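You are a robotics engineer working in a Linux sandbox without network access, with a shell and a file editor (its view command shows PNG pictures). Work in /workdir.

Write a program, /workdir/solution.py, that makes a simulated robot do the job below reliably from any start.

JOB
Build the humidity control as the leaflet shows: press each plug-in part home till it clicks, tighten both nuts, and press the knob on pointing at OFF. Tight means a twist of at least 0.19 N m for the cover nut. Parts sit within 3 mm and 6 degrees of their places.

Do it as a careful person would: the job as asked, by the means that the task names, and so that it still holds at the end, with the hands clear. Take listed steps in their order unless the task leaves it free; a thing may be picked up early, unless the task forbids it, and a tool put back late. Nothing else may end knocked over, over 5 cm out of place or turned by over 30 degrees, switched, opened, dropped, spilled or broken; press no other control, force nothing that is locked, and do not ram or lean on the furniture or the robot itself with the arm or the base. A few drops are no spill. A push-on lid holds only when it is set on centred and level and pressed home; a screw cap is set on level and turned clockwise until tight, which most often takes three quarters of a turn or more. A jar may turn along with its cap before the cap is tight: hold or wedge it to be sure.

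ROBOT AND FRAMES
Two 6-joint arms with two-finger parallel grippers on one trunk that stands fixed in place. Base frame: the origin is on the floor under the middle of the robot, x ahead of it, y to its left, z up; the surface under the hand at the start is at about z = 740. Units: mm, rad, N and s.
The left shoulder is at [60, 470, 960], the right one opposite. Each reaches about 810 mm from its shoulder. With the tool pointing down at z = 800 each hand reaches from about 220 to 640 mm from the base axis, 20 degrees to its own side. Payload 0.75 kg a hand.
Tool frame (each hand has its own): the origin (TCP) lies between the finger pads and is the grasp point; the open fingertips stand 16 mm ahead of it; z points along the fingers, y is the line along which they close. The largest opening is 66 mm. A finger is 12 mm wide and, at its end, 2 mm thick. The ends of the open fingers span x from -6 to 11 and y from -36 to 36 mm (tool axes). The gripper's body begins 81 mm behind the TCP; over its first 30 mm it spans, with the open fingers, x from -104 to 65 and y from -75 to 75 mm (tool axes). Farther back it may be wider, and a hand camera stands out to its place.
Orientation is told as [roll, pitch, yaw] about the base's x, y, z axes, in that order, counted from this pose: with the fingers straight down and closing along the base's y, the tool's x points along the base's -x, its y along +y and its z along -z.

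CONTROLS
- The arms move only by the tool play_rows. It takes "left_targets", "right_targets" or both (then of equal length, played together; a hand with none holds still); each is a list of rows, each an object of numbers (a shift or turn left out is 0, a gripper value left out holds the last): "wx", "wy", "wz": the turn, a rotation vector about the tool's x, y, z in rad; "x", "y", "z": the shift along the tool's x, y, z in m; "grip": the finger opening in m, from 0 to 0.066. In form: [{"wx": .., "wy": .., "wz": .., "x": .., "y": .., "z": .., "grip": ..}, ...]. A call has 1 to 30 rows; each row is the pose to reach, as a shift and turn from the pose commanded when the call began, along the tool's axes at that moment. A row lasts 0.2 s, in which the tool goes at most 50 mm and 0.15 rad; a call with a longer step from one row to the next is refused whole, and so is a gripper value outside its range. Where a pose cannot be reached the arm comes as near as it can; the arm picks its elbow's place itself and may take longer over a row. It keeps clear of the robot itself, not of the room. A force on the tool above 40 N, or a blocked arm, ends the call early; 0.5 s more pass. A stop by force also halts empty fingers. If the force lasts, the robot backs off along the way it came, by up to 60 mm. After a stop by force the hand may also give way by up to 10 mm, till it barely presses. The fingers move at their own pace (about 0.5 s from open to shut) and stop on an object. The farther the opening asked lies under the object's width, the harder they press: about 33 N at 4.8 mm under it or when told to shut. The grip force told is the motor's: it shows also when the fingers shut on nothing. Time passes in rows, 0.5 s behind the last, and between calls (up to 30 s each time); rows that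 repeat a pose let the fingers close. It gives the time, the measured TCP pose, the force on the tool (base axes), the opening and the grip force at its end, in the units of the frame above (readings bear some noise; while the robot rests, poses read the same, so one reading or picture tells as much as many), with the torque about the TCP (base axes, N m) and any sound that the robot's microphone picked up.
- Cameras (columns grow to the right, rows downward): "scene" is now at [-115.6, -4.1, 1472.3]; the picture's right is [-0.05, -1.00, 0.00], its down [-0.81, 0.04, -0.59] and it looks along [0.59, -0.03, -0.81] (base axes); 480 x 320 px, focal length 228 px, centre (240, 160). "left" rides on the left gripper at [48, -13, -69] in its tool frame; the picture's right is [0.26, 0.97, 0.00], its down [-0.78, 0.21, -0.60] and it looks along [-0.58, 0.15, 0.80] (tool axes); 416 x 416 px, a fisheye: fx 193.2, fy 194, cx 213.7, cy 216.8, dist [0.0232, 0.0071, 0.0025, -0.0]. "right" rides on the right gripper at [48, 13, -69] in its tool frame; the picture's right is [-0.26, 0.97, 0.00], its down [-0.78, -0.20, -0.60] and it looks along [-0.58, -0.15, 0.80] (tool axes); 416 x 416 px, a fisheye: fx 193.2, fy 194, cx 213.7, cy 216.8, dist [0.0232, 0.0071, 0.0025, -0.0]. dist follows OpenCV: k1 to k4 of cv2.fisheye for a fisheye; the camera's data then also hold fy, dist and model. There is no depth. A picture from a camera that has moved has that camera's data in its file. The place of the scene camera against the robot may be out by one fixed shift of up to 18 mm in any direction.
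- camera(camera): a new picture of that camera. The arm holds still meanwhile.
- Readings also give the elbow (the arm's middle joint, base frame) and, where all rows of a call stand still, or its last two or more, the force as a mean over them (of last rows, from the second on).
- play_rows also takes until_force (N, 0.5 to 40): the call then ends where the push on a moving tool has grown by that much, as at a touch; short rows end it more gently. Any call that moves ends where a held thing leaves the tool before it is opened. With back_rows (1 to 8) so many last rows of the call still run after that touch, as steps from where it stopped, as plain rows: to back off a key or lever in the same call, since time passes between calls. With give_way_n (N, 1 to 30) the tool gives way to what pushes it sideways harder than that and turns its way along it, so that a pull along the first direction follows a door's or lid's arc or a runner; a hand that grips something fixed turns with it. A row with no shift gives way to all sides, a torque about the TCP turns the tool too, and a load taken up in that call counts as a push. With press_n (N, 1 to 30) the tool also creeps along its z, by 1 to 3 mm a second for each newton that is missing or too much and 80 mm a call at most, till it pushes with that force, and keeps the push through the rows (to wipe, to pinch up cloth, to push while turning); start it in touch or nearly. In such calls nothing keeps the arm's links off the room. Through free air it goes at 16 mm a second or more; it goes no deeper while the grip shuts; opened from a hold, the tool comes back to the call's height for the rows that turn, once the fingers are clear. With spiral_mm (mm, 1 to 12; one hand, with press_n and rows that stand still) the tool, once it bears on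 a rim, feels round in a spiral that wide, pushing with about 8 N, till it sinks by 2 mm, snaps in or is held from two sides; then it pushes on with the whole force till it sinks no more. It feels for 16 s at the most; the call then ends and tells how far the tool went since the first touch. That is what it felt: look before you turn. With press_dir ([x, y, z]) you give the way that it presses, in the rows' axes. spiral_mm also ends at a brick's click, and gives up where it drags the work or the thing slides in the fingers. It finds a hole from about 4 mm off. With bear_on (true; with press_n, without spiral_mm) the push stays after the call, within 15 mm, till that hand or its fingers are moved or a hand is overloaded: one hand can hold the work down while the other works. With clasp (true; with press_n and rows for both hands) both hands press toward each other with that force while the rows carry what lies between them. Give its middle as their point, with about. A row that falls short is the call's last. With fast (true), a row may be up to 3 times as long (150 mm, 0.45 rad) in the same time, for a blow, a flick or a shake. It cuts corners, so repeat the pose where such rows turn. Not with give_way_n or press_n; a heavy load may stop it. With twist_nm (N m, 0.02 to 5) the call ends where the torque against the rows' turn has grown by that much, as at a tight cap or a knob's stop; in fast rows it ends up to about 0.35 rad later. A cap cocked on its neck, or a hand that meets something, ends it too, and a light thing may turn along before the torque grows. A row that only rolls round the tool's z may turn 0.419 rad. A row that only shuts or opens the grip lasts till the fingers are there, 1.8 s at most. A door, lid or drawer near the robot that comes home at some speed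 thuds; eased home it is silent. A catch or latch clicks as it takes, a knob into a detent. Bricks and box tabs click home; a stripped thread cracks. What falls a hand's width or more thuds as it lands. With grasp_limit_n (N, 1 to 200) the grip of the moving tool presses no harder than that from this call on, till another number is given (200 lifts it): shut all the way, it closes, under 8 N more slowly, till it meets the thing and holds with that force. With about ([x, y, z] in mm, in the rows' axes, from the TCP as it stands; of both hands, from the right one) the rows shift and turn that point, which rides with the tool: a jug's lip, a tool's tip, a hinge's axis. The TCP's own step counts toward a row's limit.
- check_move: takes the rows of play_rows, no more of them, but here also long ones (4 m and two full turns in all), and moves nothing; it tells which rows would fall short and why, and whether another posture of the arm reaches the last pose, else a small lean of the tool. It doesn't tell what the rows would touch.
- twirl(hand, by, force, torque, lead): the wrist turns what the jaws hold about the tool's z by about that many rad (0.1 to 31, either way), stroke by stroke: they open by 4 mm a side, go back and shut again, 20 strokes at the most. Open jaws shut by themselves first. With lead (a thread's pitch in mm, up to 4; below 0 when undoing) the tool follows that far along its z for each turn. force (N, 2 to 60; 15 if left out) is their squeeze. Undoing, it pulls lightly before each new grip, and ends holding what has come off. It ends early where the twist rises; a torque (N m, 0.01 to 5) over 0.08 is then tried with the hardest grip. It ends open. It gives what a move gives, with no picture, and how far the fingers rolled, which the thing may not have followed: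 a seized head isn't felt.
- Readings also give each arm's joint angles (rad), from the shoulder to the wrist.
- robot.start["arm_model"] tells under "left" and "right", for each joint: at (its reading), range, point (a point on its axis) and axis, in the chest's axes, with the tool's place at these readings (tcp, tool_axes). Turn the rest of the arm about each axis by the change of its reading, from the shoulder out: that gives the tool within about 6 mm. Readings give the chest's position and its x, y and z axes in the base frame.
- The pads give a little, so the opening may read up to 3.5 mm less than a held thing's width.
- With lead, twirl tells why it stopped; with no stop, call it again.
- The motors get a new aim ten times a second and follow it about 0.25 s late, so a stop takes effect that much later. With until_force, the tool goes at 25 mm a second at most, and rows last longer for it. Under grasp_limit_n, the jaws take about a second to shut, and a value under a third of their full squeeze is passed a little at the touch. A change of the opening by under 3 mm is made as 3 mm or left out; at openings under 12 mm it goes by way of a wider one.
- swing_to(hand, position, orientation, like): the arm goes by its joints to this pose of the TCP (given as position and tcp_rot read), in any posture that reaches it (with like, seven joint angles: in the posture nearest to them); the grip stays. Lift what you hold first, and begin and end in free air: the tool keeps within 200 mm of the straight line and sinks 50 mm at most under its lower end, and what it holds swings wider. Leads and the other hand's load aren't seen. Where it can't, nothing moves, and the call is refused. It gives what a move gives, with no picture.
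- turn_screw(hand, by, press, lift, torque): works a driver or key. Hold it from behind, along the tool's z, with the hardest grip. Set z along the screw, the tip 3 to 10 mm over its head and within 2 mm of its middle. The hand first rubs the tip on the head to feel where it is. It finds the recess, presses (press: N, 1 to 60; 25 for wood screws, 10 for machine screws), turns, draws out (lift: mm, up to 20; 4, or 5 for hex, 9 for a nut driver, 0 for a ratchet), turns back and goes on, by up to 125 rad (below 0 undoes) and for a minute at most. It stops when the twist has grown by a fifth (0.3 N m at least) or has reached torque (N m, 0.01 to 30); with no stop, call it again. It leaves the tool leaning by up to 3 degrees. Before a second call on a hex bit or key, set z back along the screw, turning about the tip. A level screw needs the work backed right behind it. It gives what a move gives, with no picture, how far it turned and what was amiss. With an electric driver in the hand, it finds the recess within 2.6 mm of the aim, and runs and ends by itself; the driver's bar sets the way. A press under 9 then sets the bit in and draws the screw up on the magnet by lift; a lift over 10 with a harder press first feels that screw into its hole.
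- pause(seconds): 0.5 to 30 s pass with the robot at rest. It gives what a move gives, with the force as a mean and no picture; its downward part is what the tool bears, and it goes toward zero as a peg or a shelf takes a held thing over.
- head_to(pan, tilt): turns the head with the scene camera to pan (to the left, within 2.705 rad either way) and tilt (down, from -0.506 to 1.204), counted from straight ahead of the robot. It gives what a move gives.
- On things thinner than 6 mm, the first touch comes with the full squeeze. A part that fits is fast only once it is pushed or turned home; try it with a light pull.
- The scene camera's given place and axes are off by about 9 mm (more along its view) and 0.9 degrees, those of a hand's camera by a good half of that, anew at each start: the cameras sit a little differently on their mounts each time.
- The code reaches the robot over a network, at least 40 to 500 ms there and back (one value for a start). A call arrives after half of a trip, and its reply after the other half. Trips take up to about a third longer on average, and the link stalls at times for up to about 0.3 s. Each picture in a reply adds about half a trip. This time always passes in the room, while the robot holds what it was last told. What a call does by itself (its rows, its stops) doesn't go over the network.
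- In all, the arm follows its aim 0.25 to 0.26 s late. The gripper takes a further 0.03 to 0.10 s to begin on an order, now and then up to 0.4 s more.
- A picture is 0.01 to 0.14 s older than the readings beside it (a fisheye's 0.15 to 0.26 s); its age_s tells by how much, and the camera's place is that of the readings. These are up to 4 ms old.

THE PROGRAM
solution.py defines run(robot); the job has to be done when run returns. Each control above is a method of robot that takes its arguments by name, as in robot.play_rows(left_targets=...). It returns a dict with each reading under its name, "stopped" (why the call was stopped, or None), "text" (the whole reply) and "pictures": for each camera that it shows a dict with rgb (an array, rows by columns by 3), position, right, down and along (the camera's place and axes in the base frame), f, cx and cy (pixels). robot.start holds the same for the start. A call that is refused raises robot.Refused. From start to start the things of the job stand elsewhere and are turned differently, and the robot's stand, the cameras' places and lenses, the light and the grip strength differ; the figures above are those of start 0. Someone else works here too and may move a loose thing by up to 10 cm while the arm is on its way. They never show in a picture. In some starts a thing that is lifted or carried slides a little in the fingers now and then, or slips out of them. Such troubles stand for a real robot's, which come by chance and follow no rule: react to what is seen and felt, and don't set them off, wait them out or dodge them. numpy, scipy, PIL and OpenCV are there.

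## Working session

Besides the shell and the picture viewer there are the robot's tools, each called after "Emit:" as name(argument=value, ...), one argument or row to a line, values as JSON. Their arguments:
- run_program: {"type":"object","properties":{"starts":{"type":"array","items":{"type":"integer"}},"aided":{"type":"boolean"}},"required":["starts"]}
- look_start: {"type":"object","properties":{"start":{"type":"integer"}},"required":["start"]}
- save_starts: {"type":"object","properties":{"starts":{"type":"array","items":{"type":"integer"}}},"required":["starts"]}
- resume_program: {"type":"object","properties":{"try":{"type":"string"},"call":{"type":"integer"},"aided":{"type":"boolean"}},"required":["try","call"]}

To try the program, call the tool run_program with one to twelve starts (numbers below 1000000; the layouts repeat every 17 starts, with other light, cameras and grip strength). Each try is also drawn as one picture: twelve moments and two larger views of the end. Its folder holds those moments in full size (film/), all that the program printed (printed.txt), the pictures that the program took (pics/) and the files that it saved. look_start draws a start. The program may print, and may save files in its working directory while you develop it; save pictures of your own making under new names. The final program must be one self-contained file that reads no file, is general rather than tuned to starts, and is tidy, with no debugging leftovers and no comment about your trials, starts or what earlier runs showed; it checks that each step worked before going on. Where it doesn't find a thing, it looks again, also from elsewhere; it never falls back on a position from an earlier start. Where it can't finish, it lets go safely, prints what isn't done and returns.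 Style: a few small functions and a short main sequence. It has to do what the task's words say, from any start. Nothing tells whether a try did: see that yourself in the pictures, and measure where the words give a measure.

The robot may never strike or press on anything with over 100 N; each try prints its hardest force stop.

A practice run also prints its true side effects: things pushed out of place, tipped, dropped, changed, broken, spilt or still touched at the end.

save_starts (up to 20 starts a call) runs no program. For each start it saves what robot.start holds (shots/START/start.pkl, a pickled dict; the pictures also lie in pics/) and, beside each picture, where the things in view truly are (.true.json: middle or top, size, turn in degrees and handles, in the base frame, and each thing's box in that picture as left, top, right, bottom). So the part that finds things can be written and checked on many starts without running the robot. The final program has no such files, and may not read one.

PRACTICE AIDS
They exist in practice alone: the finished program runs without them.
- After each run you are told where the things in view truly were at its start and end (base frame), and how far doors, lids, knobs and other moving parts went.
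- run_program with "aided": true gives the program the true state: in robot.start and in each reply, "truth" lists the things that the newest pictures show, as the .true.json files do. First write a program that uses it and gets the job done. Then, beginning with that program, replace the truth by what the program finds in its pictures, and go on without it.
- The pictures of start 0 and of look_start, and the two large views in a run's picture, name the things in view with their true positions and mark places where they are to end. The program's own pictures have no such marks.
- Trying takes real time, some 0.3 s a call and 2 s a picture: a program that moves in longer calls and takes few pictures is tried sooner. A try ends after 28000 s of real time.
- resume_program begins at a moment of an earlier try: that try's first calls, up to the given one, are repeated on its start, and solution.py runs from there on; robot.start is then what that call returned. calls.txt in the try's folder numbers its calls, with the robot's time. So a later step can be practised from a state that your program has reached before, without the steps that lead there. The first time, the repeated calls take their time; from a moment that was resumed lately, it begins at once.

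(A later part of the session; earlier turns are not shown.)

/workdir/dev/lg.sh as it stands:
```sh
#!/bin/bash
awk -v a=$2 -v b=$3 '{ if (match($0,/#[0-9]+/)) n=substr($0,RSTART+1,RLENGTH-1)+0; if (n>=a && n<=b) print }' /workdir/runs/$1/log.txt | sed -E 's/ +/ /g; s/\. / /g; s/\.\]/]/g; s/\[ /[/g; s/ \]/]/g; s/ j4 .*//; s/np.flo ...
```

Emit:
run_program(
  starts=[12,14,102,105,107,109,113,108,115,104,111,103],
)

```text
start 12: the program ran to its end; ended at 1709 s after 958 calls; force stops 0; side effects: none; picture: runs/038_start12/film.png
truly, at the start (base frame, mm): circuit board middle [540.0, 295.0, 796.0], turned -90.0 degrees; control cover middle [540.0, -215.0, 783.0], turned -90.0 degrees; plug-in relay middle [293.0, 440.0, 754.0], turned 143.0 degrees; plug-in relay middle [327.0, 120.0, 763.0], turned 107.0 degrees; purple fuse middle [394.0, 173.0, 764.0], turned -8.0 degrees; red fuse middle [330.0, 22.0, 756.0], turned -44.0 degrees; humidity sensor middle [428.0, 175.0, 759.0], turned 92.0 degrees; green terminal plug middle [375.0, -160.0, 765.0], turned -90.0 degrees; orange terminal plug middle [344.0, -35.0, 758.0], turned -118.0 degrees; blue terminal plug middle [339.0, -231.0, 758.0], turned 64.0 degrees; grey terminal plug middle [343.0, -104.0, 758.0], turned 119.0 degrees; cover nut middle [406.0, -316.0, 758.0], turned -97.0 degrees; cover nut middle [312.0, -310.0, 758.0], turned -96.0 degrees; control knob middle [375.0, 40.0, 762.0], turned -20.0 degrees; control kit board middle [470.0, 40.0, 750.0], turned -90.0 degrees; control case middle [515.0, 40.0, 787.0], turned -90.0 degrees
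truly, at the end (base frame, mm): control cover middle [516.0, 40.0, 791.0], turned -90.0 degrees; cover nut middle [516.0, 126.0, 817.0], turned 176.0 degrees; cover nut middle [516.0, -46.0, 817.0], turned -3.0 degrees; control knob middle [517.0, 40.0, 834.0], turned -91.0 degrees

start 14: the program ran to its end; ended at 2512 s after 1431 calls; force stops 2, the hardest at 41 N; side effects: none; picture: runs/038_start14/film.png
truly, at the start (base frame, mm): circuit board middle [540.0, 295.0, 796.0], turned -90.0 degrees; control cover middle [556.0, -290.0, 783.0], turned -64.0 degrees; plug-in relay middle [620.0, 161.0, 763.0], turned -31.0 degrees; plug-in relay middle [320.0, 127.0, 763.0], turned -175.0 degrees; purple fuse middle [455.0, 168.0, 756.0], turned 129.0 degrees; red fuse middle [418.0, 274.0, 756.0], turned 17.0 degrees; humidity sensor middle [417.0, 141.0, 759.0], turned 22.0 degrees; green terminal plug middle [334.0, -132.0, 758.0], turned -124.0 degrees; orange terminal plug middle [346.0, -85.0, 758.0], turned -99.0 degrees; blue terminal plug middle [333.0, -207.0, 758.0], turned 24.0 degrees; grey terminal plug middle [375.0, -100.0, 765.0], turned -90.0 degrees; cover nut middle [414.0, -350.0, 749.0], turned -178.0 degrees; cover nut middle [324.0, -277.0, 758.0], turned 169.0 degrees; control knob middle [381.0, 9.0, 762.0], turned 1.0 degrees; control kit board middle [470.0, 40.0, 750.0], turned -90.0 degrees; control case middle [515.0, 40.0, 787.0], turned -90.0 degrees
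truly, at the end (base frame, mm): circuit board middle [515.0, 39.0, 800.0], turned -90.0 degrees; control cover middle [516.0, 39.0, 791.0], turned -90.0 degrees; cover nut middle [516.0, -47.0, 817.0], turned -91.0 degrees; cover nut middle [517.0, 125.0, 817.0], turned 54.0 degrees; control knob middle [515.0, 39.0, 834.0], turned -37.0 degrees

start 102: the program ran to its end; ended at 1928 s after 1240 calls; force stops 1, the hardest at 42 N; side effects: none; picture: runs/038_start102/film.png
truly, at the start (base frame, mm): circuit board middle [540.0, 295.0, 796.0], turned -90.0 degrees; control cover middle [599.0, -290.0, 781.0], turned 6.0 degrees; plug-in relay middle [330.0, 274.0, 763.0], turned 74.0 degrees; plug-in relay middle [402.0, 250.0, 763.0], turned 20.0 degrees; purple fuse middle [375.0, 185.0, 764.0], turned -90.0 degrees; red fuse middle [416.0, 403.0, 756.0], turned 2.0 degrees; humidity sensor middle [392.0, -7.0, 759.0], turned -146.0 degrees; green terminal plug middle [320.0, -180.0, 758.0], turned -120.0 degrees; orange terminal plug middle [340.0, -29.0, 758.0], turned 19.0 degrees; blue terminal plug middle [409.0, -249.0, 758.0], turned -117.0 degrees; grey terminal plug middle [404.0, -98.0, 758.0], turned 60.0 degrees; cover nut middle [424.0, -318.0, 758.0], turned 8.0 degrees; cover nut middle [277.0, -300.0, 746.0], turned 166.0 degrees; control knob middle [358.0, 70.0, 762.0], turned -96.0 degrees; control kit board middle [470.0, 40.0, 750.0], turned -90.0 degrees; control case middle [515.0, 40.0, 787.0], turned -90.0 degrees
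truly, at the end (base frame, mm): control cover middle [515.0, 40.0, 791.0], turned -90.0 degrees; cover nut middle [515.0, -46.0, 817.0], turned 49.0 degrees; cover nut middle [515.0, 126.0, 817.0], turned 104.0 degrees; control knob middle [515.0, 40.0, 834.0], turned -90.0 degrees

start 105: the program ran to its end; ended at 1975 s after 1204 calls; force stops 0; side effects: none; picture: runs/038_start105/film.png
truly, at the start (base frame, mm): circuit board middle [590.0, 245.0, 796.0], turned -90.0 degrees; control cover middle [590.0, -265.0, 783.0], turned -90.0 degrees; plug-in relay middle [452.0, 342.0, 763.0], turned -38.0 degrees; plug-in relay middle [604.0, 119.0, 763.0], turned 63.0 degrees; purple fuse middle [425.0, 135.0, 764.0], turned -90.0 degrees; red fuse middle [371.0, -40.0, 756.0], turned 89.0 degrees; humidity sensor middle [533.0, 120.0, 759.0], turned 131.0 degrees; green terminal plug middle [361.0, -199.0, 758.0], turned -76.0 degrees; orange terminal plug middle [367.0, -92.0, 758.0], turned 134.0 degrees; blue terminal plug middle [363.0, -360.0, 758.0], turned 89.0 degrees; grey terminal plug middle [425.0, -150.0, 765.0], turned -90.0 degrees; cover nut middle [482.0, -342.0, 758.0], turned -69.0 degrees; cover nut middle [436.0, -401.0, 749.0], turned 34.0 degrees; control knob middle [451.0, 23.0, 762.0], turned 171.0 degrees; control kit board middle [520.0, -10.0, 750.0], turned -90.0 degrees; control case middle [565.0, -10.0, 787.0], turned -90.0 degrees
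truly, at the end (base frame, mm): circuit board middle [564.0, -11.0, 800.0], turned -90.0 degrees; control cover middle [564.0, -10.0, 791.0], turned -90.0 degrees; cover nut middle [564.0, 76.0, 817.0], turned -158.0 degrees; control knob middle [564.0, -11.0, 834.0], turned -89.0 degrees

start 107: the program ran to its end; ended at 1942 s after 1123 calls; force stops 0; side effects: none; picture: runs/038_start107/film.png
truly, at the start (base frame, mm): circuit board middle [590.0, 245.0, 796.0], turned -90.0 degrees; control cover middle [613.0, -366.0, 782.0], turned 160.0 degrees; plug-in relay middle [464.0, 283.0, 763.0], turned 63.0 degrees; plug-in relay middle [329.0, 239.0, 754.0], turned 173.0 degrees; purple fuse middle [410.0, 104.0, 756.0], turned -159.0 degrees; red fuse middle [616.0, 119.0, 756.0], turned 19.0 degrees; humidity sensor middle [467.0, 87.0, 759.0], turned 30.0 degrees; green terminal plug middle [350.0, -171.0, 753.0], turned -169.0 degrees; orange terminal plug middle [425.0, -90.0, 765.0], turned -90.0 degrees; blue terminal plug middle [399.0, -246.0, 758.0], turned 145.0 degrees; grey terminal plug middle [425.0, -150.0, 765.0], turned -90.0 degrees; cover nut middle [465.0, -335.0, 758.0], turned -90.0 degrees; cover nut middle [418.0, -365.0, 758.0], turned 75.0 degrees; control knob middle [443.0, 22.0, 762.0], turned 106.0 degrees; control kit board middle [520.0, -10.0, 750.0], turned -90.0 degrees; control case middle [565.0, -10.0, 787.0], turned -90.0 degrees
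truly, at the end (base frame, mm): circuit board middle [567.0, -10.0, 800.0], turned -90.0 degrees; control cover middle [566.0, -10.0, 791.0], turned -90.0 degrees; cover nut middle [566.0, 76.0, 817.0], turned -51.0 degrees; control knob middle [567.0, -10.0, 834.0], turned -88.0 degrees

start 109: the program ran to its end; ended at 1896 s after 1222 calls; force stops 0; side effects: none; picture: runs/038_start109/film.png
truly, at the start (base frame, mm): circuit board middle [590.0, 295.0, 796.0], turned -90.0 degrees; control cover middle [620.0, -240.0, 783.0], turned 86.0 degrees; plug-in relay middle [371.0, 448.0, 757.0], turned 80.0 degrees; plug-in relay middle [496.0, 368.0, 763.0], turned -71.0 degrees; purple fuse middle [416.0, 157.0, 756.0], turned 99.0 degrees; humidity sensor middle [455.0, 85.0, 759.0], turned 158.0 degrees; green terminal plug middle [372.0, -176.0, 758.0], turned -66.0 degrees; orange terminal plug middle [352.0, -26.0, 754.0], turned 54.0 degrees; blue terminal plug middle [393.0, -231.0, 758.0], turned 107.0 degrees; grey terminal plug middle [374.0, -94.0, 758.0], turned -102.0 degrees; cover nut middle [470.0, -250.0, 758.0], turned 91.0 degrees; cover nut middle [355.0, -358.0, 747.0], turned -90.0 degrees; control knob middle [446.0, 20.0, 762.0], turned -85.0 degrees; control kit board middle [520.0, 40.0, 750.0], turned -90.0 degrees; control case middle [565.0, 40.0, 787.0], turned -90.0 degrees
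truly, at the end (base frame, mm): control cover middle [566.0, 40.0, 791.0], turned -90.0 degrees; cover nut middle [565.0, -46.0, 817.0], turned -75.0 degrees; cover nut middle [566.0, 126.0, 817.0], turned 4.0 degrees; control knob middle [565.0, 40.0, 834.0], turned -93.0 degrees

start 113: the program ran to its end; ended at 2313 s after 1518 calls; force stops 1, the hardest at 40 N; side effects: none; picture: runs/038_start113/film.png
truly, at the start (base frame, mm): circuit board middle [590.0, 245.0, 796.0], turned -90.0 degrees; control cover middle [590.0, -265.0, 783.0], turned -90.0 degrees; plug-in relay middle [461.0, 198.0, 763.0], turned 10.0 degrees; plug-in relay middle [376.0, 146.0, 763.0], turned -90.0 degrees; purple fuse middle [475.0, 138.0, 756.0], turned 67.0 degrees; red fuse middle [494.0, 292.0, 756.0], turned 96.0 degrees; humidity sensor middle [448.0, 40.0, 759.0], turned -128.0 degrees; green terminal plug middle [361.0, -229.0, 758.0], turned 138.0 degrees; orange terminal plug middle [375.0, -100.0, 758.0], turned 46.0 degrees; blue terminal plug middle [338.0, -311.0, 753.0], turned -81.0 degrees; grey terminal plug middle [451.0, -124.0, 758.0], turned -95.0 degrees; cover nut middle [478.0, -346.0, 758.0], turned 116.0 degrees; cover nut middle [420.0, -353.0, 758.0], turned 165.0 degrees; control knob middle [446.0, -3.0, 762.0], turned -24.0 degrees; control kit board middle [520.0, -10.0, 750.0], turned -90.0 degrees; control case middle [565.0, -10.0, 787.0], turned -90.0 degrees
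truly, at the end (base frame, mm): circuit board middle [564.0, -12.0, 800.0], turned -91.0 degrees; control cover middle [564.0, -11.0, 791.0], turned -91.0 degrees; cover nut middle [565.0, 75.0, 817.0], turned 50.0 degrees; control knob middle [564.0, -12.0, 834.0], turned -81.0 degrees

start 108: the program ran to its end; ended at 2508 s after 1239 calls; force stops 1, the hardest at 41 N; side effects: none; picture: runs/038_start108/film.png
truly, at the start (base frame, mm): circuit board middle [540.0, 295.0, 796.0], turned -90.0 degrees; control cover middle [564.0, -245.0, 783.0], turned 88.0 degrees; plug-in relay middle [428.0, 451.0, 754.0], turned 80.0 degrees; plug-in relay middle [451.0, 204.0, 763.0], turned 77.0 degrees; purple fuse middle [355.0, 170.0, 756.0], turned 1.0 degrees; red fuse middle [293.0, 239.0, 744.0], turned 50.0 degrees; humidity sensor middle [409.0, -14.0, 759.0], turned 36.0 degrees; green terminal plug middle [314.0, -168.0, 758.0], turned 180.0 degrees; orange terminal plug middle [342.0, -55.0, 758.0], turned -47.0 degrees; blue terminal plug middle [313.0, -208.0, 758.0], turned -98.0 degrees; grey terminal plug middle [375.0, -100.0, 765.0], turned -90.0 degrees; cover nut middle [404.0, -315.0, 758.0], turned 29.0 degrees; cover nut middle [359.0, -250.0, 758.0], turned 150.0 degrees; control knob middle [375.0, 40.0, 762.0], turned -20.0 degrees; control kit board middle [470.0, 40.0, 750.0], turned -90.0 degrees; control case middle [515.0, 40.0, 787.0], turned -90.0 degrees
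truly, at the end (base frame, mm): control cover middle [516.0, 40.0, 791.0], turned -90.0 degrees; cover nut middle [517.0, 126.0, 817.0], turned -51.0 degrees; cover nut middle [516.0, -46.0, 817.0], turned -121.0 degrees; control knob middle [517.0, 40.0, 834.0], turned -92.0 degrees

start 115: the program ran to its end; ended at 2626 s after 1307 calls; force stops 0; side effects: none; picture: runs/038_start115/film.png
truly, at the start (base frame, mm): circuit board middle [540.0, 295.0, 796.0], turned -90.0 degrees; control cover middle [547.0, -241.0, 783.0], turned 93.0 degrees; plug-in relay middle [296.0, 361.0, 756.0], turned -180.0 degrees; plug-in relay middle [325.0, 274.0, 763.0], turned 114.0 degrees; purple fuse middle [405.0, 180.0, 756.0], turned -110.0 degrees; red fuse middle [340.0, 121.0, 756.0], turned 169.0 degrees; humidity sensor middle [382.0, 61.0, 759.0], turned -163.0 degrees; green terminal plug middle [300.0, -150.0, 754.0], turned -65.0 degrees; orange terminal plug middle [324.0, -16.0, 758.0], turned -48.0 degrees; blue terminal plug middle [348.0, -242.0, 758.0], turned 19.0 degrees; grey terminal plug middle [312.0, -82.0, 758.0], turned 128.0 degrees; cover nut middle [413.0, -313.0, 758.0], turned 94.0 degrees; cover nut middle [327.0, -310.0, 758.0], turned 58.0 degrees; control knob middle [388.0, 12.0, 762.0], turned -21.0 degrees; control kit board middle [470.0, 40.0, 750.0], turned -90.0 degrees; control case middle [515.0, 40.0, 787.0], turned -90.0 degrees
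truly, at the end (base frame, mm): circuit board middle [516.0, 41.0, 800.0], turned -90.0 degrees; control cover middle [570.0, 21.0, 807.0], turned -124.0 degrees; purple fuse middle [514.0, 101.0, 780.0], turned 90.0 degrees; red fuse middle [514.0, 71.0, 780.0], turned 89.0 degrees; green terminal plug middle [473.0, 101.0, 782.0], turned 89.0 degrees; orange terminal plug middle [473.0, 61.0, 781.0], turned 88.0 degrees; blue terminal plug middle [473.0, 20.0, 781.0], turned 91.0 degrees; cover nut middle [413.0, -312.0, 758.0], turned 94.0 degrees; cover nut middle [327.0, -309.0, 758.0], turned 58.0 degrees; control knob middle [388.0, 13.0, 762.0], turned -21.0 degrees

start 104: the program ran to its end; ended at 1857 s after 1196 calls; force stops 0; side effects: none; picture: runs/038_start104/film.png
truly, at the start (base frame, mm): circuit board middle [590.0, 195.0, 796.0], turned -90.0 degrees; control cover middle [557.0, -296.0, 783.0], turned -90.0 degrees; plug-in relay middle [486.0, 129.0, 763.0], turned 50.0 degrees; plug-in relay middle [501.0, 251.0, 763.0], turned -92.0 degrees; purple fuse middle [429.0, 51.0, 756.0], turned -180.0 degrees; red fuse middle [373.0, 207.0, 756.0], turned -33.0 degrees; humidity sensor middle [449.0, -3.0, 759.0], turned -45.0 degrees; green terminal plug middle [389.0, -237.0, 758.0], turned -90.0 degrees; orange terminal plug middle [369.0, -93.0, 758.0], turned -172.0 degrees; blue terminal plug middle [412.0, -354.0, 758.0], turned -23.0 degrees; grey terminal plug middle [377.0, -129.0, 758.0], turned -5.0 degrees; cover nut middle [455.0, -406.0, 758.0], turned -113.0 degrees; cover nut middle [405.0, -385.0, 758.0], turned -90.0 degrees; control knob middle [425.0, -60.0, 762.0], turned -20.0 degrees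; control kit board middle [520.0, -60.0, 750.0], turned -90.0 degrees; control case middle [565.0, -60.0, 787.0], turned -90.0 degrees
truly, at the end (base frame, mm): circuit board middle [564.0, -62.0, 800.0], turned -90.0 degrees; control cover middle [564.0, -61.0, 791.0], turned -90.0 degrees; cover nut middle [564.0, 25.0, 817.0], turned 130.0 degrees; control knob middle [564.0, -62.0, 834.0], turned -89.0 degrees

start 111: the program ran to its end; ended at 2490 s after 1474 calls; force stops 3, the hardest at 43 N; side effects: none; picture: runs/038_start111/film.png
truly, at the start (base frame, mm): circuit board middle [540.0, 295.0, 796.0], turned -90.0 degrees; control cover middle [555.0, -228.0, 783.0], turned 2.0 degrees; plug-in relay middle [420.0, 406.0, 763.0], turned 19.0 degrees; plug-in relay middle [428.0, 245.0, 763.0], turned -111.0 degrees; purple fuse middle [426.0, 54.0, 756.0], turned 89.0 degrees; red fuse middle [344.0, 377.0, 756.0], turned 84.0 degrees; humidity sensor middle [356.0, 161.0, 759.0], turned 45.0 degrees; green terminal plug middle [316.0, -157.0, 758.0], turned 73.0 degrees; orange terminal plug middle [343.0, -46.0, 758.0], turned -15.0 degrees; blue terminal plug middle [321.0, -258.0, 758.0], turned -12.0 degrees; grey terminal plug middle [400.0, -109.0, 758.0], turned 177.0 degrees; cover nut middle [514.0, -362.0, 747.0], turned -167.0 degrees; cover nut middle [311.0, -314.0, 758.0], turned -155.0 degrees; control knob middle [365.0, 17.0, 762.0], turned 101.0 degrees; control kit board middle [470.0, 40.0, 750.0], turned -90.0 degrees; control case middle [515.0, 40.0, 787.0], turned -90.0 degrees
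truly, at the end (base frame, mm): control cover middle [517.0, 40.0, 791.0], turned -90.0 degrees; cover nut middle [517.0, 126.0, 817.0], turned 112.0 degrees; cover nut middle [517.0, -46.0, 817.0], turned 2.0 degrees; control knob middle [516.0, 40.0, 834.0], turned -90.0 degrees

start 103: the program ran to its end; ended at 1563 s after 1009 calls; force stops 1, the hardest at 42 N; side effects: none; picture: runs/038_start103/film.png
truly, at the start (base frame, mm): circuit board middle [540.0, 245.0, 796.0], turned -90.0 degrees; control cover middle [561.0, -344.0, 782.0], turned 4.0 degrees; plug-in relay middle [332.0, 289.0, 763.0], turned 163.0 degrees; plug-in relay middle [448.0, 144.0, 763.0], turned -54.0 degrees; purple fuse middle [355.0, 101.0, 756.0], turned 123.0 degrees; red fuse middle [348.0, -87.0, 756.0], turned -67.0 degrees; humidity sensor middle [411.0, 52.0, 759.0], turned -135.0 degrees; green terminal plug middle [337.0, -196.0, 758.0], turned -154.0 degrees; orange terminal plug middle [300.0, -7.0, 753.0], turned 49.0 degrees; blue terminal plug middle [331.0, -279.0, 758.0], turned 139.0 degrees; grey terminal plug middle [404.0, -83.0, 758.0], turned -112.0 degrees; cover nut middle [415.0, -335.0, 758.0], turned -90.0 degrees; cover nut middle [362.0, -379.0, 758.0], turned 21.0 degrees; control knob middle [375.0, -10.0, 762.0], turned -20.0 degrees; control kit board middle [470.0, -10.0, 750.0], turned -90.0 degrees; control case middle [515.0, -10.0, 787.0], turned -90.0 degrees
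truly, at the end (base frame, mm): circuit board middle [515.0, -10.0, 800.0], turned -90.0 degrees; control cover middle [515.0, -10.0, 791.0], turned -90.0 degrees; cover nut middle [515.0, 77.0, 817.0], turned -55.0 degrees; control knob middle [515.0, -10.0, 834.0], turned -90.0 degrees
```

```bash
cd /workdir/dev; for s in 12 14 102 105 107 109 113 108 115 104 111 103; do echo "== $s"; grep -E "^(#[0-9]+ VERIFY knob|REFUSED|Trace|Not done|The |[a-z ]+: )" ../runs/038_start$s/log.txt | grep -v ": done" | cut -c1-140; done
```

```text
== 12
second relay: the second relay is not where it was
cover: the fingers missed the cover
#957 VERIFY knob [0. 0. 0. 0. 0. 0.]
The humidity control is built.
== 14
red fuse: the red fuse did not go in
sensor: the sensor did not go in
second relay: the second relay did not go in
grey plug: the grey plug slid in the fingers
grey plug: the grey plug slid in the fingers
grey plug: the grey plug slid in the fingers
#1430 VERIFY knob [-0.2 -0.7 -0.8 -4.4  0.8 51.4]
The knob is on, but it may not point at OFF.
The humidity control is built.
== 102
red fuse: the red fuse did not go in
red fuse: the red fuse did not go in
right nut: the right nut did not go in
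#1238 VERIFY knob [0. 0. 0. 0. 0. 0.]
The humidity control is built.
== 105
purple fuse: the purple fuse did not click
right nut: the right arm was stopped: stopped in row 4 (right hand): the held thing left the tool; the commanded pose is now the measured on
right nut: the fingers missed the nut
#1203 VERIFY knob [0. 0. 0. 0. 0. 0.]
The humidity control is built.
== 107
knob: the right arm was stopped: stopped in row 2 (right hand): the held thing left the tool; the commanded pose is now the measured one
#1122 VERIFY knob [0. 0. 0. 0. 0. 0.]
The humidity control is built.
== 109
#1221 VERIFY knob [0. 0. 0. 0. 0. 0.]
The humidity control is built.
== 113
red fuse: the red fuse slid in the fingers
right nut: the fingers missed the nut
right nut: the right nut is not where it was
right nut: the right arm was stopped: stopped in row 4 (right hand): the arm was blocked; the commanded pose is now the measured one
right nut: the right arm was stopped: stopped in row 12 (right hand): the held thing left the tool; the commanded pose is now the measured o
right nut: the right nut did not go in
right nut: the right arm was stopped: stopped in row 3 (right hand): the held thing left the tool; the commanded pose is now the measured on
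right nut: the right arm was stopped: stopped in row 5 (right hand): the force on the tool passed its limit at 40 N (the readings are from a
#1517 VERIFY knob [ 0.  -0.9 -0.  -2.9 -2.6  8.2]
The knob is on, but it may not point at OFF.
The humidity control is built.
== 108
sensor: the sensor slid in the fingers
orange plug: the orange plug slid in the fingers
#1238 VERIFY knob [0. 0. 0. 0. 0. 0.]
The humidity control is built.
== 115
first relay: the first relay is not where it was
second relay: the second relay did not go in
cover: the right arm was stopped: stopped in row 6 (right hand): the held thing left the tool; the commanded pose is now the measured one
cover: the cover is nowhere to be seen
cover: the cover is nowhere to be seen
cover: the cover is nowhere to be seen
cover: the cover is nowhere to be seen
cover: the cover is nowhere to be seen
cover: the cover is nowhere to be seen
cover: the cover is nowhere to be seen
cover: the cover is nowhere to be seen
cover: the cover is nowhere to be seen
Not done: cover, left nut, right nut, knob
== 104
purple fuse: the purple fuse is not where it was
left nut: the left nut did not go in
#1195 VERIFY knob [0. 0. 0. 0. 0. 0.]
The humidity control is built.
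== 111
purple fuse: the purple fuse is not where it was
orange plug: the orange plug slid in the fingers
orange plug: the orange plug is not where it was
grey plug: the left arm was stopped: stopped in row 3 (left hand): the force on the tool passed its limit at 40 N (the readings are from aft
grey plug: the grey plug did not go in
grey plug: the grey plug did not go in
cover: the right arm was stopped: stopped in row 3 (right hand): the force on the tool passed its limit at 43 N (the readings are from after
cover: the cover did not go down
cover: the cover slid in the fingers
knob: the knob slid in the fingers
#1472 VERIFY knob [0. 0. 0. 0. 0. 0.]
The humidity control is built.
== 103
sensor: the sensor is not where it was
first relay: the first relay slid in the fingers
green plug: the green plug slid in the fingers
grey plug: the right arm was stopped: stopped in row 1 (right hand): the force on the tool passed its limit at 42 N (the readings are from a
#1008 VERIFY knob [0. 0. 0. 0. 0. 0.]
The humidity control is built.
```

```bash
cd /workdir/dev; for s in 14 113; do n=$(grep "CK right_nut" ../runs/038_start$s/log.txt | sed -E 's/.*call //'); echo "== $s from $n"; ./lg.sh 038_start$s $n 9999 170; done
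```

```text
== 14 from 1353
#1353 PLAN knob right [-89 -31 9] tilts 49.0 42.0 pinch [0 0 11] [-0.3 1 0] cam up -0.6 o 40 sl 0.32 [-36 -155 16]
 #1357 confirm knob ((0.76), (0.59)) True [1.2 0.2 -0.1 -1.5 2.1 -1.8]
 #1361 settled in 1 [1 -0.5 0.4 -0.1 -0.1 -0.2]
 #1362 grip [0] 31.0 moved [0.6 1.5 0.7]
 #1365 hold [0.74 0.74] True [0.9 -0.3 0.5 0.5 -1.1 0.6] drift [0.4 -0.1 0.9]
#1365 PLAN knob right held tilts 46.0 41.0 pinch [-0 0 11] [-0.3 1 -0] cam up -0.6 o 40 sl 0.32 [-36 -155 16]
 #1369 hold [0.68 0.66] True [-0.3 0.5 -1.9 0.8 5 0.6] drift [-0.8 0.8 0]
 #1371 settled in 2 [0.6 0.4 -0.7 0.2 -0.4 -0.3]
 #1372 hold [0.74 0.74] True [-0 0 0.1 0.1 0.2 0.2] drift [-0.8 0.6 -0.1]
 #1375 settled in 3 [0.3 -0.3 -1.2 -0.2 0.1 -0]
 #1375 settled in 0 [0.3 -0.3 -1.2 -0.2 0.1 -0]
 #1377 grip [41] 41.0 moved [0 -0 -1.9]
 #1381 confirm knob ((0.79), (0.62)) True [-3.6 -3 0.4 -0.3 -0.6 -1.6]
#1381 PLAN knob right [-47 -153 16] tilts 51.0 40.0 pinch [0 0 11] [0.5 -0.9 0] cam up 0.6 o 40 sl 0.34 True
 #1386 confirm knob ((0.73), (0.87)) True [-16.4 9.9 -0.2 -48.2 -76.4 155.6]
#1386 PLAN knob right [-46 -153 16] tilts 41.0 60.0 pinch [0 -0 11] [0 1 -0] cam up -0.9 o 40 sl 0.14 True
 #1390 confirm knob ((0.83), (0.84)) True [0.7 -0.1 0.3 0.1 0.1 1.1]
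 #1394 settled in 1 [-0.2 -0.2 -0.2 -0.1 -0.5 -0.3]
 #1395 grip [0] 30.6 moved [0.6 1 0.1]
 #1398 hold [0.75 0.75] True [0.6 -0.2 -0.4 -0.1 0.9 0.4] drift [-0 0.1 0.7]
#1398 PLAN knob right held tilts 41.0 62.0 pinch [1 0 11] [-0 1 -0] cam up -0.9 o 40 sl 0.13 True
 #1402 hold [0.32 0.37] True [0 0 0 0 0 0] drift [-0.2 -0.4 1.2]
 #1403 settled in 1 [0.7 0.8 -1.2 0.5 0 0.4]
 #1406 settled in 3 [-0.3 -0.7 -1.8 0.2 0.4 0.1]
 #1409 settled in 3 [0.1 0.1 -1.9 -0.1 0.3 0.1]
 #1410 hold [0.34 0.41] True [0 0 0 0 0 0] drift [-0.7 -0.3 1.6]
 #1412 settled in 2 [0.2 -0 0.2 -0.2 0.1 0.2]
 #1413 push 3 [1 1 2] went [-1.7 -0.1 -7.2 0.3 0.4 0] at [43.3 -0 77.5]
 #1414 push 3 [2 4 4] went [-0.4 -0.4 -3.5 -0 0.2 -0] at [42.8 -0.5 73.9]
 #1415 push 9 [0 -1 12] went [0.1 -0 -1.3 -0 -0.2 0.4] at [43 -0.4 72.6]
 #1416 {'heard': 'snap'} [1.58, 4.22, 19.89]
 #1416 push 17 [2 4 20] went [0.5 0.1 -0.4 -0 -0.1 0.1] at [43.5 -0.3 72.2]
 #1417 push 0 [4 10 1] went [-0.8 0.2 0.1 0.1 -0.3 0.3] at [42.9 -0 72.3]
 #1418 grip [36.6] 36.7 moved [-0.1 -0.1 -0.2]
TIME 2481 CK knob call 1421
knob: done
#1430 VERIFY knob [-0.2 -0.7 -0.8 -4.4 0.8 51.4]
The knob is on, but it may not point at OFF.
The humidity control is built.
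== 113 from 1478
#1478 PLAN knob right [-74 7 10] tilts 40.0 40.0 pinch [-0 0 11] [-0.3 1 -0] cam up -0.6 o 40 sl 0.24 True
 #1481 confirm knob ((0.74), (0.73)) True [-0.7 -1 -0.5 0.3 0.1 0.2]
 #1484 settled in 0 [-0.1 -0.5 1.1 -0 -0.2 0.2]
 #1485 grip [0] 30.4 moved [0.2 0.8 -0.1]
 #1488 hold [0.7 0.7] True [-1.5 0.1 -0.4 -0.6 1.8 1.1] drift [1.3 -0.6 0.9]
#1488 PLAN knob right held tilts 40.0 42.0 pinch [-2 -0 11] [-0.3 1 -0] cam up -0.7 o 39 sl 0.26 True
 #1492 hold [0.6 0.61] True [0.4 -0.2 -0.8 5 0.5 4.5] drift [0.6 0.5 0]
 #1495 settled in 3 [1.1 1.2 1.8 0.4 -0.2 -0]
 #1496 settled in 1 [-0.3 0.3 0.9 0 0.2 -0.1]
 #1499 settled in 3 [-0.3 -1.5 -3 -0.5 0.4 -0.3]
 #1500 hold [0.68 0.68] True [-0.3 0.2 0.6 1.1 -0 1.9] drift [1.1 1.2 1.2]
 #1501 settled in 1 [-0.3 0.5 0.2 0.1 0.2 -0.2]
 #1502 push 3 [-2 -2 3] went [-1.2 -1.2 -9.4 -0.6 0.4 0.4] at [43.2 -1 75.2]
 #1503 push 3 [-4 -5 5] went [0.6 0.7 0.2 -0.1 0.1 0.1] at [43.9 -0.3 75.3]
 #1504 push 9 [-1 -1 13] went [0.2 -0 -0.4 0.2 0.2 -0.2] at [44 -0.3 74.9]
 #1505 {'heard': 'snap'} [1.64, 0.97, 17.97]
 #1505 push 16 [2 1 18] went [-0.4 -0.4 -1.1 -0.2 0 -0] at [43.6 -0.7 73.8]
 #1506 push 0 [-6 -7 -2] went [0.1 0.3 1.1 -0.1 0.4 -0.3] at [43.5 -0.5 74.9]
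 #1507 grip [36.4] 36.4 moved [-0.3 -0.6 -1.1]
TIME 2288 CK knob call 1510
knob: done
#1517 VERIFY knob [0 -0.9 -0 -2.9 -2.6 8.2]
The knob is on, but it may not point at OFF.
The humidity control is built.
```

```bash
cd /workdir/dev; export OMP_NUM_THREADS=1 OPENBLAS_NUM_THREADS=1; cat mg.py; python mg.py 038_start14 5 300 1357c 1365h 1369h 1372h 1381c 1386c 1390c 1398h 1402h 1410h; cp ../v/a.png ../v/b.png; python mg.py 038_start113 4 380 1481c 1488h 1492h 1500h
```

```text
import sys,cv2,glob; from u import *
d,cols,size=sys.argv[1],int(sys.argv[2]),int(sys.argv[3]); ims=[]
for n in sys.argv[4:]:
    for f in sorted(glob.glob(f'/workdir/runs/{d}/my_{n}.png')): im=cv2.imread(f)[:,:,::-1]; ims.append(label(cv2.resize(im,(size,size*im.shape[0]//im.shape[1]),interpolation=cv2.INTER_AREA),f.split('my_')[1][:-4]))
save('a',grid(ims,cols))
```

View /workdir/v/b.png

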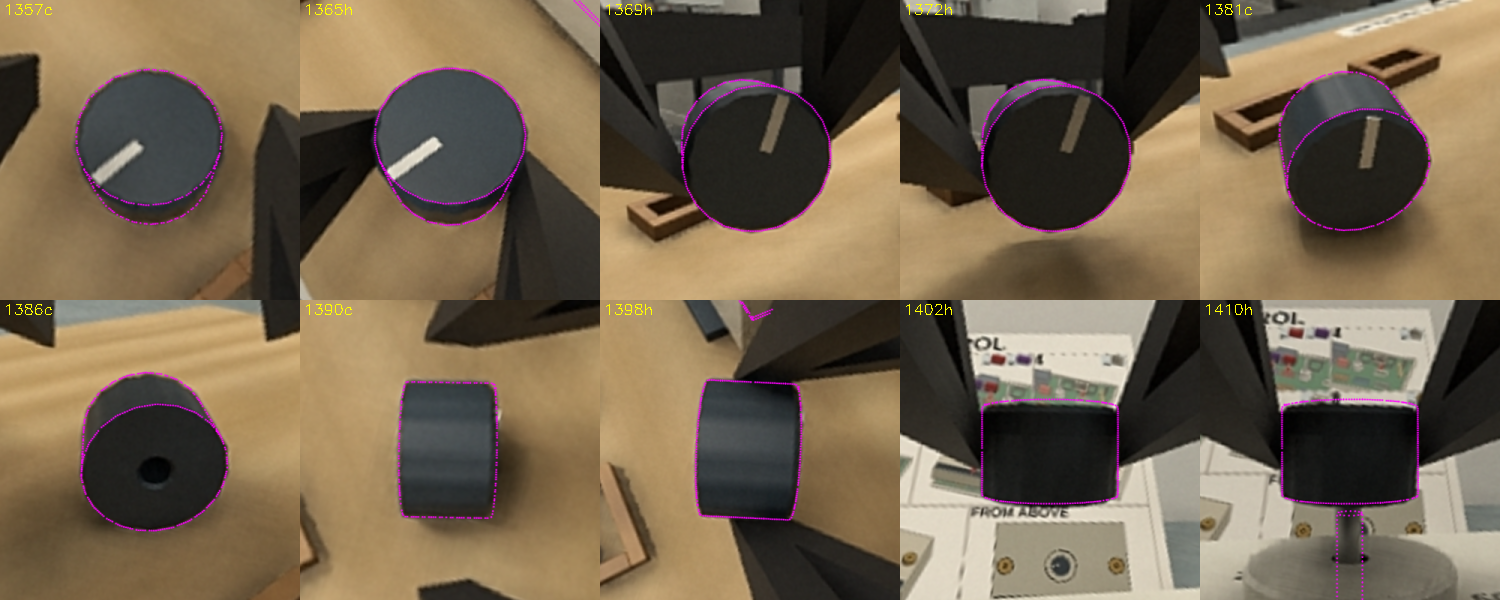

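View /workdir/v/a.png

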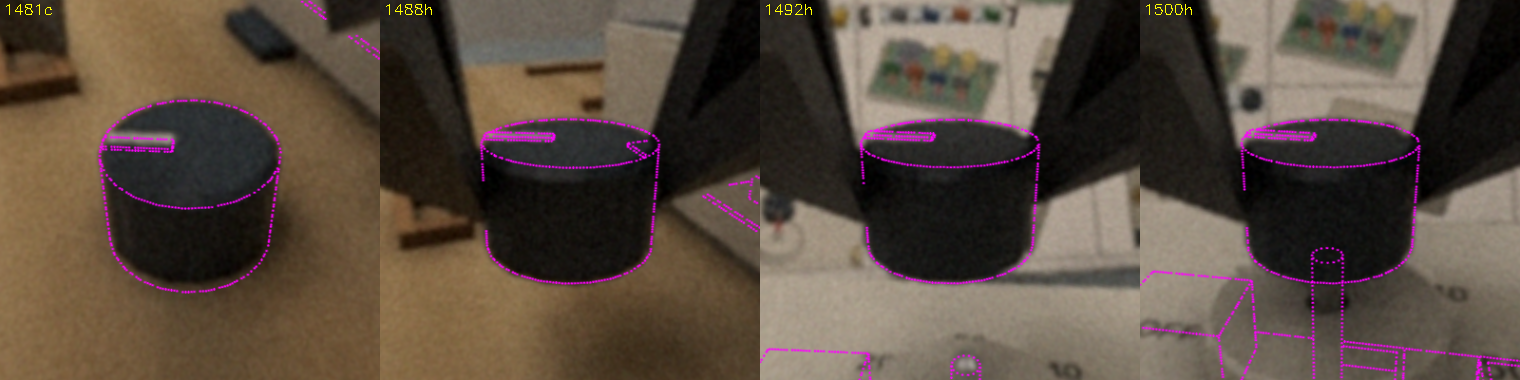

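```bash
cd /workdir/dev; export OMP_NUM_THREADS=1 OPENBLAS_NUM_THREADS=1; n=$(grep "CK grey_plug" ../runs/038_start115/log.txt | sed -E 's/.*call //'); ./lg.sh 038_start115 $n $((n+110)) 170; ls ../runs/038_start115/pics/*.png | sed 's/.*\///; s/.png//' | sort -n | awk -F_ -v n=$n '$1>n && $1<n+110' | tr '\n' ' '
```

```text
#783 PLAN cover right [77 -281 31] tilts 40.0 40.0 pinch [0 0 59] [-1 0 -0] cam up -0.6 o 58 sl 0.14 True
 #788 confirm cover ((0.84), None) False [0.3 0.8 -0.5 0.2 0.3 -0.2]
 #795 settled in 4 [0.3 0.5 -0.8 0.3 -0.1 0.2]
 #796 grip [0] 47.5 moved [-0.7 0.2 -0.6]
 #799 hold [0.8 0.8] False [-0.9 0.3 -0.6 -0 0.3 0] drift [-0.1 -0.3 0.6]
#799 PLAN cover right held tilts 40.0 40.0 pinch [0 -1 57] [-1 -0 -0] cam up -0.6 o 56 sl 0.13 True
 #801 hold [0.76 0.76] False [0.2 -0 -0.2 -0 0 0.1] drift [0 -0 -0]
 #803 hold [0.7 0.7] False [-0.1 0.1 0.1 -0 -0 -0.1] drift [0 0 -0]
 #805 hold [0.79 0.8] False [-0.2 -0 0.1 0.1 -0 -0] drift [0 0 0.1]
 #807 hold [0.74 0.74] False [0.1 0 -0.1 -0 0 -0] drift [-0.1 0.2 0.2]
 #808 row 6 : the held thing left the tool {} None
cover: the right arm was stopped: stopped in row 6 : the held thing left the tool; the commanded pose is now the measured one
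 #810 grip [6] 5.9 moved [0.7 0.4 -0.1]
#821 FOUND 2 views [('cover', None)]
#864 FOUND 14 views [('cover', None)]
#864 FOUND 14 views []
cover: the cover is nowhere to be seen
 #866 grip [71.9] 65.9 moved [-0 -0 -0.1]
#876 FOUND 2 views [('cover', None)]
796_right 813_right 828_right 847_right 858_right 860_right 862_right 864_right 866_right 872_right 876_right 880_left 884_left 887_left 890_left 
```

```bash
cd /workdir/dev; export OMP_NUM_THREADS=1 OPENBLAS_NUM_THREADS=1; ls ../runs/038_start115/pics/*.png | wc -l; ls ../runs/038_start115/pics/*.png | sed 's/.*\///; s/.png//' | sort -n | awk -F_ '$1>780 && $1<1000' | tr '\n' ' '; sed -n 805,822p ../runs/038_start115/calls.txt | cut -c1-100; python - <<'EOF'
import cv2,numpy as np
d='/workdir/runs/038_start115/pics/'
ims=[cv2.imread(d+n+'.png') for n in '813_right 828_right 847_right 872_right 876_right 880_left'.split()]
cv2.imwrite('/workdir/v/a.png',np.vstack([np.hstack(ims[:3]),np.hstack(ims[3:])]))
EOF
```

```text
260
781_right 796_right 813_right 828_right 847_right 858_right 860_right 862_right 864_right 866_right 872_right 876_right 880_left 884_left 887_left 890_left 893_left 896_left 899_left 902_left 906_right 909_right 912_right 915_right 918_right 921_right 925_right 930_right 933_right 937_left 940_left 943_left 946_left 949_left 952_left 955_left 959_left 963_right 966_right 969_right 972_right 975_right 978_right 981_right 986_right 989_right 993_left 997_left 805 1429.0 s camera
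806 1432.7 s play_rows
807 1432.9 s camera
808 1435.6 s play_rows
809 1436.7 s swing_to
810 1438.1 s play_rows
811 1443.7 s play_rows
812 1444.7 s play_rows
813 1445.0 s camera
814 1452.3 s play_rows
815 1456.8 s play_rows
816 1457.8 s play_rows
817 1458.0 s camera
818 1463.3 s play_rows
819 1467.7 s play_rows
820 1468.7 s play_rows
821 1469.0 s camera
822 1477.7 s play_rows
```

View /workdir/v/a.png

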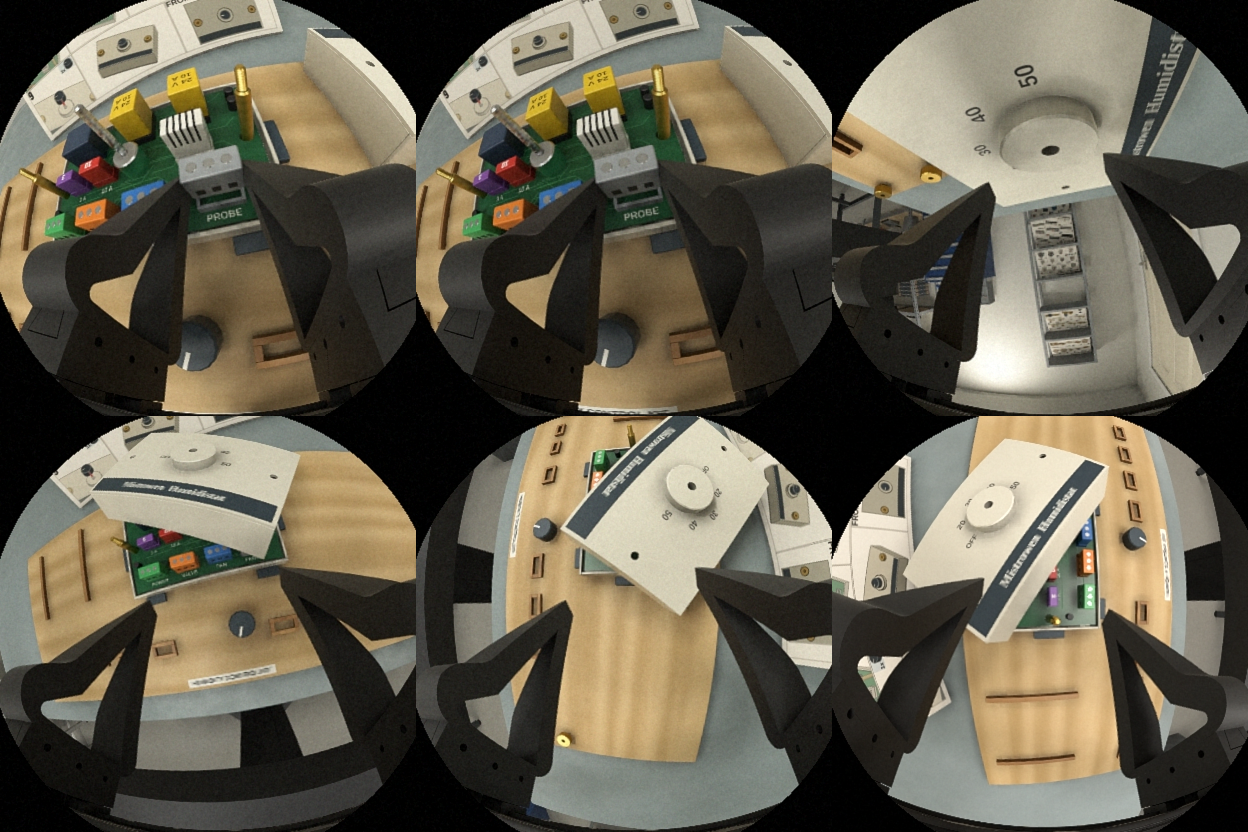

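```bash
cd /workdir/dev; cat > st.sh <<'EOF'
#!/bin/bash
# st.sh RUN part-before part : log of one step
a=$(grep "CK $2" ../runs/$1/log.txt | sed -E 's/.*call //'); b=$(grep "CK $3" ../runs/$1/log.txt | sed -E 's/.*call //')
./lg.sh $1 $a $b ${4:-150}
EOF
chmod +x st.sh; ./st.sh 038_start102 circuit_board red_fuse | grep -v settled | grep -v "push 0" | awk 'NR<62'
```

```text
#105 VERIFY circuit board [0 0 0 0 0 0]
TIME 185 CK circuit_board call 105
circuit board: done
#105 PLAN red fuse left [-54 363 4] tilts 35.0 55.0 pinch [-2 -0 14] [0 1 -0] cam up -0.8 o 31 sl 0.37 True
 #108 confirm red fuse ((0.88), (0.72)) True [-0.9 -0 0.4 0.2 -0 0.5]
 #113 grip [0] 20.8 moved [0 0 0]
 #116 hold [0.68 0.67] True [0.2 0.4 0.2 0.1 -1.2 0.4] drift [-0.5 1.3 0.5]
#116 PLAN red fuse left held tilts 35.0 54.0 pinch [-1 -0 14] [-0 1 -0] cam up -0.8 o 30 sl 0.37 True
 #120 hold [0.8 0.81] True [0.2 0.1 -0.5 -0.5 2.7 -1] drift [0.1 0.1 0.1]
 #126 hold [0.72 0.72] True [-0 0.1 0.2 -0.4 -0 0.3] drift [0.1 -0.3 -0.5]
 #131 push 3 [-2 2 7] went [0 -0.7 -1.4 -0.1 0.2 -0.4] at [42.5 28.8 21.1]
 #132 push 3 [-3 4 7] went [0.2 -0.3 0.1 0.1 -0 -0.1] at [42.6 28.6 21.2]
 #133 push 9 [-4 3 16] went [0.2 -0.2 -0.3 0.1 0.1 -0.3] at [42.8 28.3 20.9]
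 #134 push 13 [-5 5 20] went [0.3 0 -0.4 0 0.3 -0.1] at [43 28.4 20.4]
 #135 push 21 [-8 8 30] went [0.5 -0.4 -0.3 0.4 0.2 -0.4] at [43.4 28.1 20.1]
 #136 row 4 : the force on the tool passed its limit at 42 N (the readings are from after the stop) {} [-7.3, 7.26, 37.58]
 #136 push 26 [-7 7 38] went [0.8 -0.1 0.4 -0.1 0.1 -0.2] at [44.2 27.9 20.5]
 #143 hold [0.8 0.81] True [-0 -0.2 -0.5 0.8 0.8 -0.5] drift [0.1 0.3 -0.5]
 #148 push 3 [-1 1 2] went [-0.7 -1 -2.2 -0.6 0.5 0] at [42.2 25.5 27.4]
 #149 push 3 [-1 1 -0] went [-0.2 -0.2 -0.3 -0.1 0.1 0] at [41.9 25.2 27.1]
 #155 hold [0.79 0.81] True [0 0.1 -0.1 -0.2 -0.1 -0.2] drift [0 0.3 -0.5]
 #160 push 3 [-4 5 2] went [-0.2 0 -1.6 0.1 0.1 -0] at [44.1 28.2 25]
 #161 push 3 [-2 4 1] went [-0.2 -0 -0.4 0 0.2 0.1] at [43.8 28.3 24.6]
 #162 push 9 [-0 1 4] went [-1.4 -0.4 -3.8 0.2 0.7 -0.3] at [42.1 27.9 20.6]
 #163 push 25 [-3 4 25] went [0.3 -0.4 -0.4 0 0.3 -0.2] at [42.3 27.4 20.2]
 #164 push 27 [-5 5 32] went [0.8 -0 -0.2 -0.1 0.1 -0.1] at [43 27.4 19.9]
 #165 push 30 [-7 6 35] went [0.2 -0.2 -0.1 -0 0 -0.1] at [43.2 27.1 19.8]
 #172 hold [0.8 0.81] True [-0.1 -0.1 -0.2 0.4 0.2 -0.1] drift [0.8 0.7 -0.3]
 #176 push 3 [-2 2 1] went [-0.8 -1.4 -1.2 -1 0.4 0.2] at [41.2 27.3 22.4]
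 #177 push 3 [-2 3 1] went [-0.2 -0 -0.3 -0 0.2 0.1] at [40.9 27.3 22.1]
 #178 push 9 [-0 -0 7] went [-0.7 -0.7 -1.4 0.1 0.4 -0.3] at [40 26.6 20.7]
 #179 push 22 [-2 3 23] went [0.4 -0.9 -0.4 0.4 0.2 -0.7] at [40.3 25.7 20.2]
 #180 push 28 [-5 6 29] went [0.4 -0.2 -0.1 -0 0.1 -0.1] at [40.7 25.5 20]
 #181 push 33 [-6 5 37] went [0.2 -0.2 -0.1 -0 0.1 -0.2] at [40.8 25.3 19.9]
 #188 hold [0.78 0.79] True [-0.1 0 -0 -0.2 -0.2 -0.2] drift [0.4 0.8 -0.7]
 #193 push 3 [-1 2 2] went [-0.4 -0.4 -1.4 -0 0.2 -0.2] at [44.5 28.8 27.2]
 #194 push 3 [-1 2 0] went [-0.1 -0.4 -0.1 -0.1 0 -0] at [44.4 28.3 27.1]
 #195 push 9 [-1 2 3] went [-2.4 0.8 -6.5 -0.1 1.2 0.3] at [41.5 29.1 20.4]
 #196 push 26 [-2 4 26] went [0.7 -1.2 -0.5 0.7 0.2 -1.1] at [42.1 28 19.8]
 #197 push 28 [-6 5 32] went [0.4 -0.3 -0.2 -0 0.1 -0.2] at [42.5 27.6 19.6]
 #198 push 31 [-6 6 34] went [0.4 -0.2 0 0.2 0.3 -0] at [42.8 27.4 19.6]
 #205 hold [0.77 0.77] True [-0.3 0.2 0 -0.2 -0.7 0.5] drift [0.4 0.5 0]
 #210 push 3 [-1 2 2] went [-0.2 -0.7 -1.2 -0.3 0.1 -0.1] at [43.7 25.8 28.3]
 #211 push 3 [0 -1 -1] went [-0.4 0.1 -0.5 -0.1 0.1 0.1] at [43.3 25.9 27.8]
 #217 hold [0.8 0.82] True [0.1 -0 -0 0.1 0.9 -0.1] drift [0.4 0.3 -0.2]
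 #219 push 3 [-2 4 1] went [-0.2 0.5 -0.3 0.3 0 -0.1] at [41.3 30.9 22.6]
 #220 push 3 [-2 3 1] went [-0.1 -0.2 0 -0.1 0.1 0.2] at [41.2 30.7 22.6]
 #221 push 9 [-0 -0 6] went [-0.9 -1 -1.8 -0.3 0.5 -0.3] at [40.2 29.5 20.7]
 #222 push 23 [-1 1 23] went [0.2 -0.1 -0.4 0.2 0.1 -0.4] at [40.3 29.4 20.2]
 #223 push 28 [-2 3 29] went [0.2 -0.3 -0.1 0 0.1 -0.2] at [40.4 29.2 20.1]
 #224 push 34 [-5 4 37] went [0.5 -0.1 -0.3 0 0.2 -0.3] at [40.8 29 19.7]
red fuse: the red fuse did not go in
 #231 hold [0.83 0.84] True [-0.3 -0.1 0.2 0 -0.9 -0.2] drift [0.1 0.4 -0.3]
#231 PLAN red fuse left held tilts 56.0 56.0 pinch [-2 -1 13] [0 1 0] cam up -0.8 o 30 sl 0.36 True
 #235 hold [0.79 0.8] True [0.1 0 -0.1 0.2 -0 0.6] drift [0.1 0.4 1]
 #245 hold [0.64 0.63] True [0.1 0.2 -0.6 -0.6 0.1 0.3] drift [0.4 0.5 -0.9]
 #248 push 3 [-2 3 6] went [-0.6 0.2 -3 -0.1 0.3 0.1] at [42.7 30.4 20.3]
 #249 push 3 [-3 4 7] went [0.1 -0.2 -0 0.2 -0 -0.2] at [42.8 30.3 20.3]
 #250 push 9 [-1 -0 14] went [0.4 -0.6 -0.2 0.4 0.1 -0.6] at [43.2 29.7 20]
 #251 push 15 [-2 1 20] went [0.1 -0.1 -0.1 0 -0 -0.2] at [43.4 29.7 19.9]
 #252 push 23 [-3 1 30] went [0.3 -0.3 -0.5 -0 -0 -0.3] at [43.7 29.3 19.5]
```

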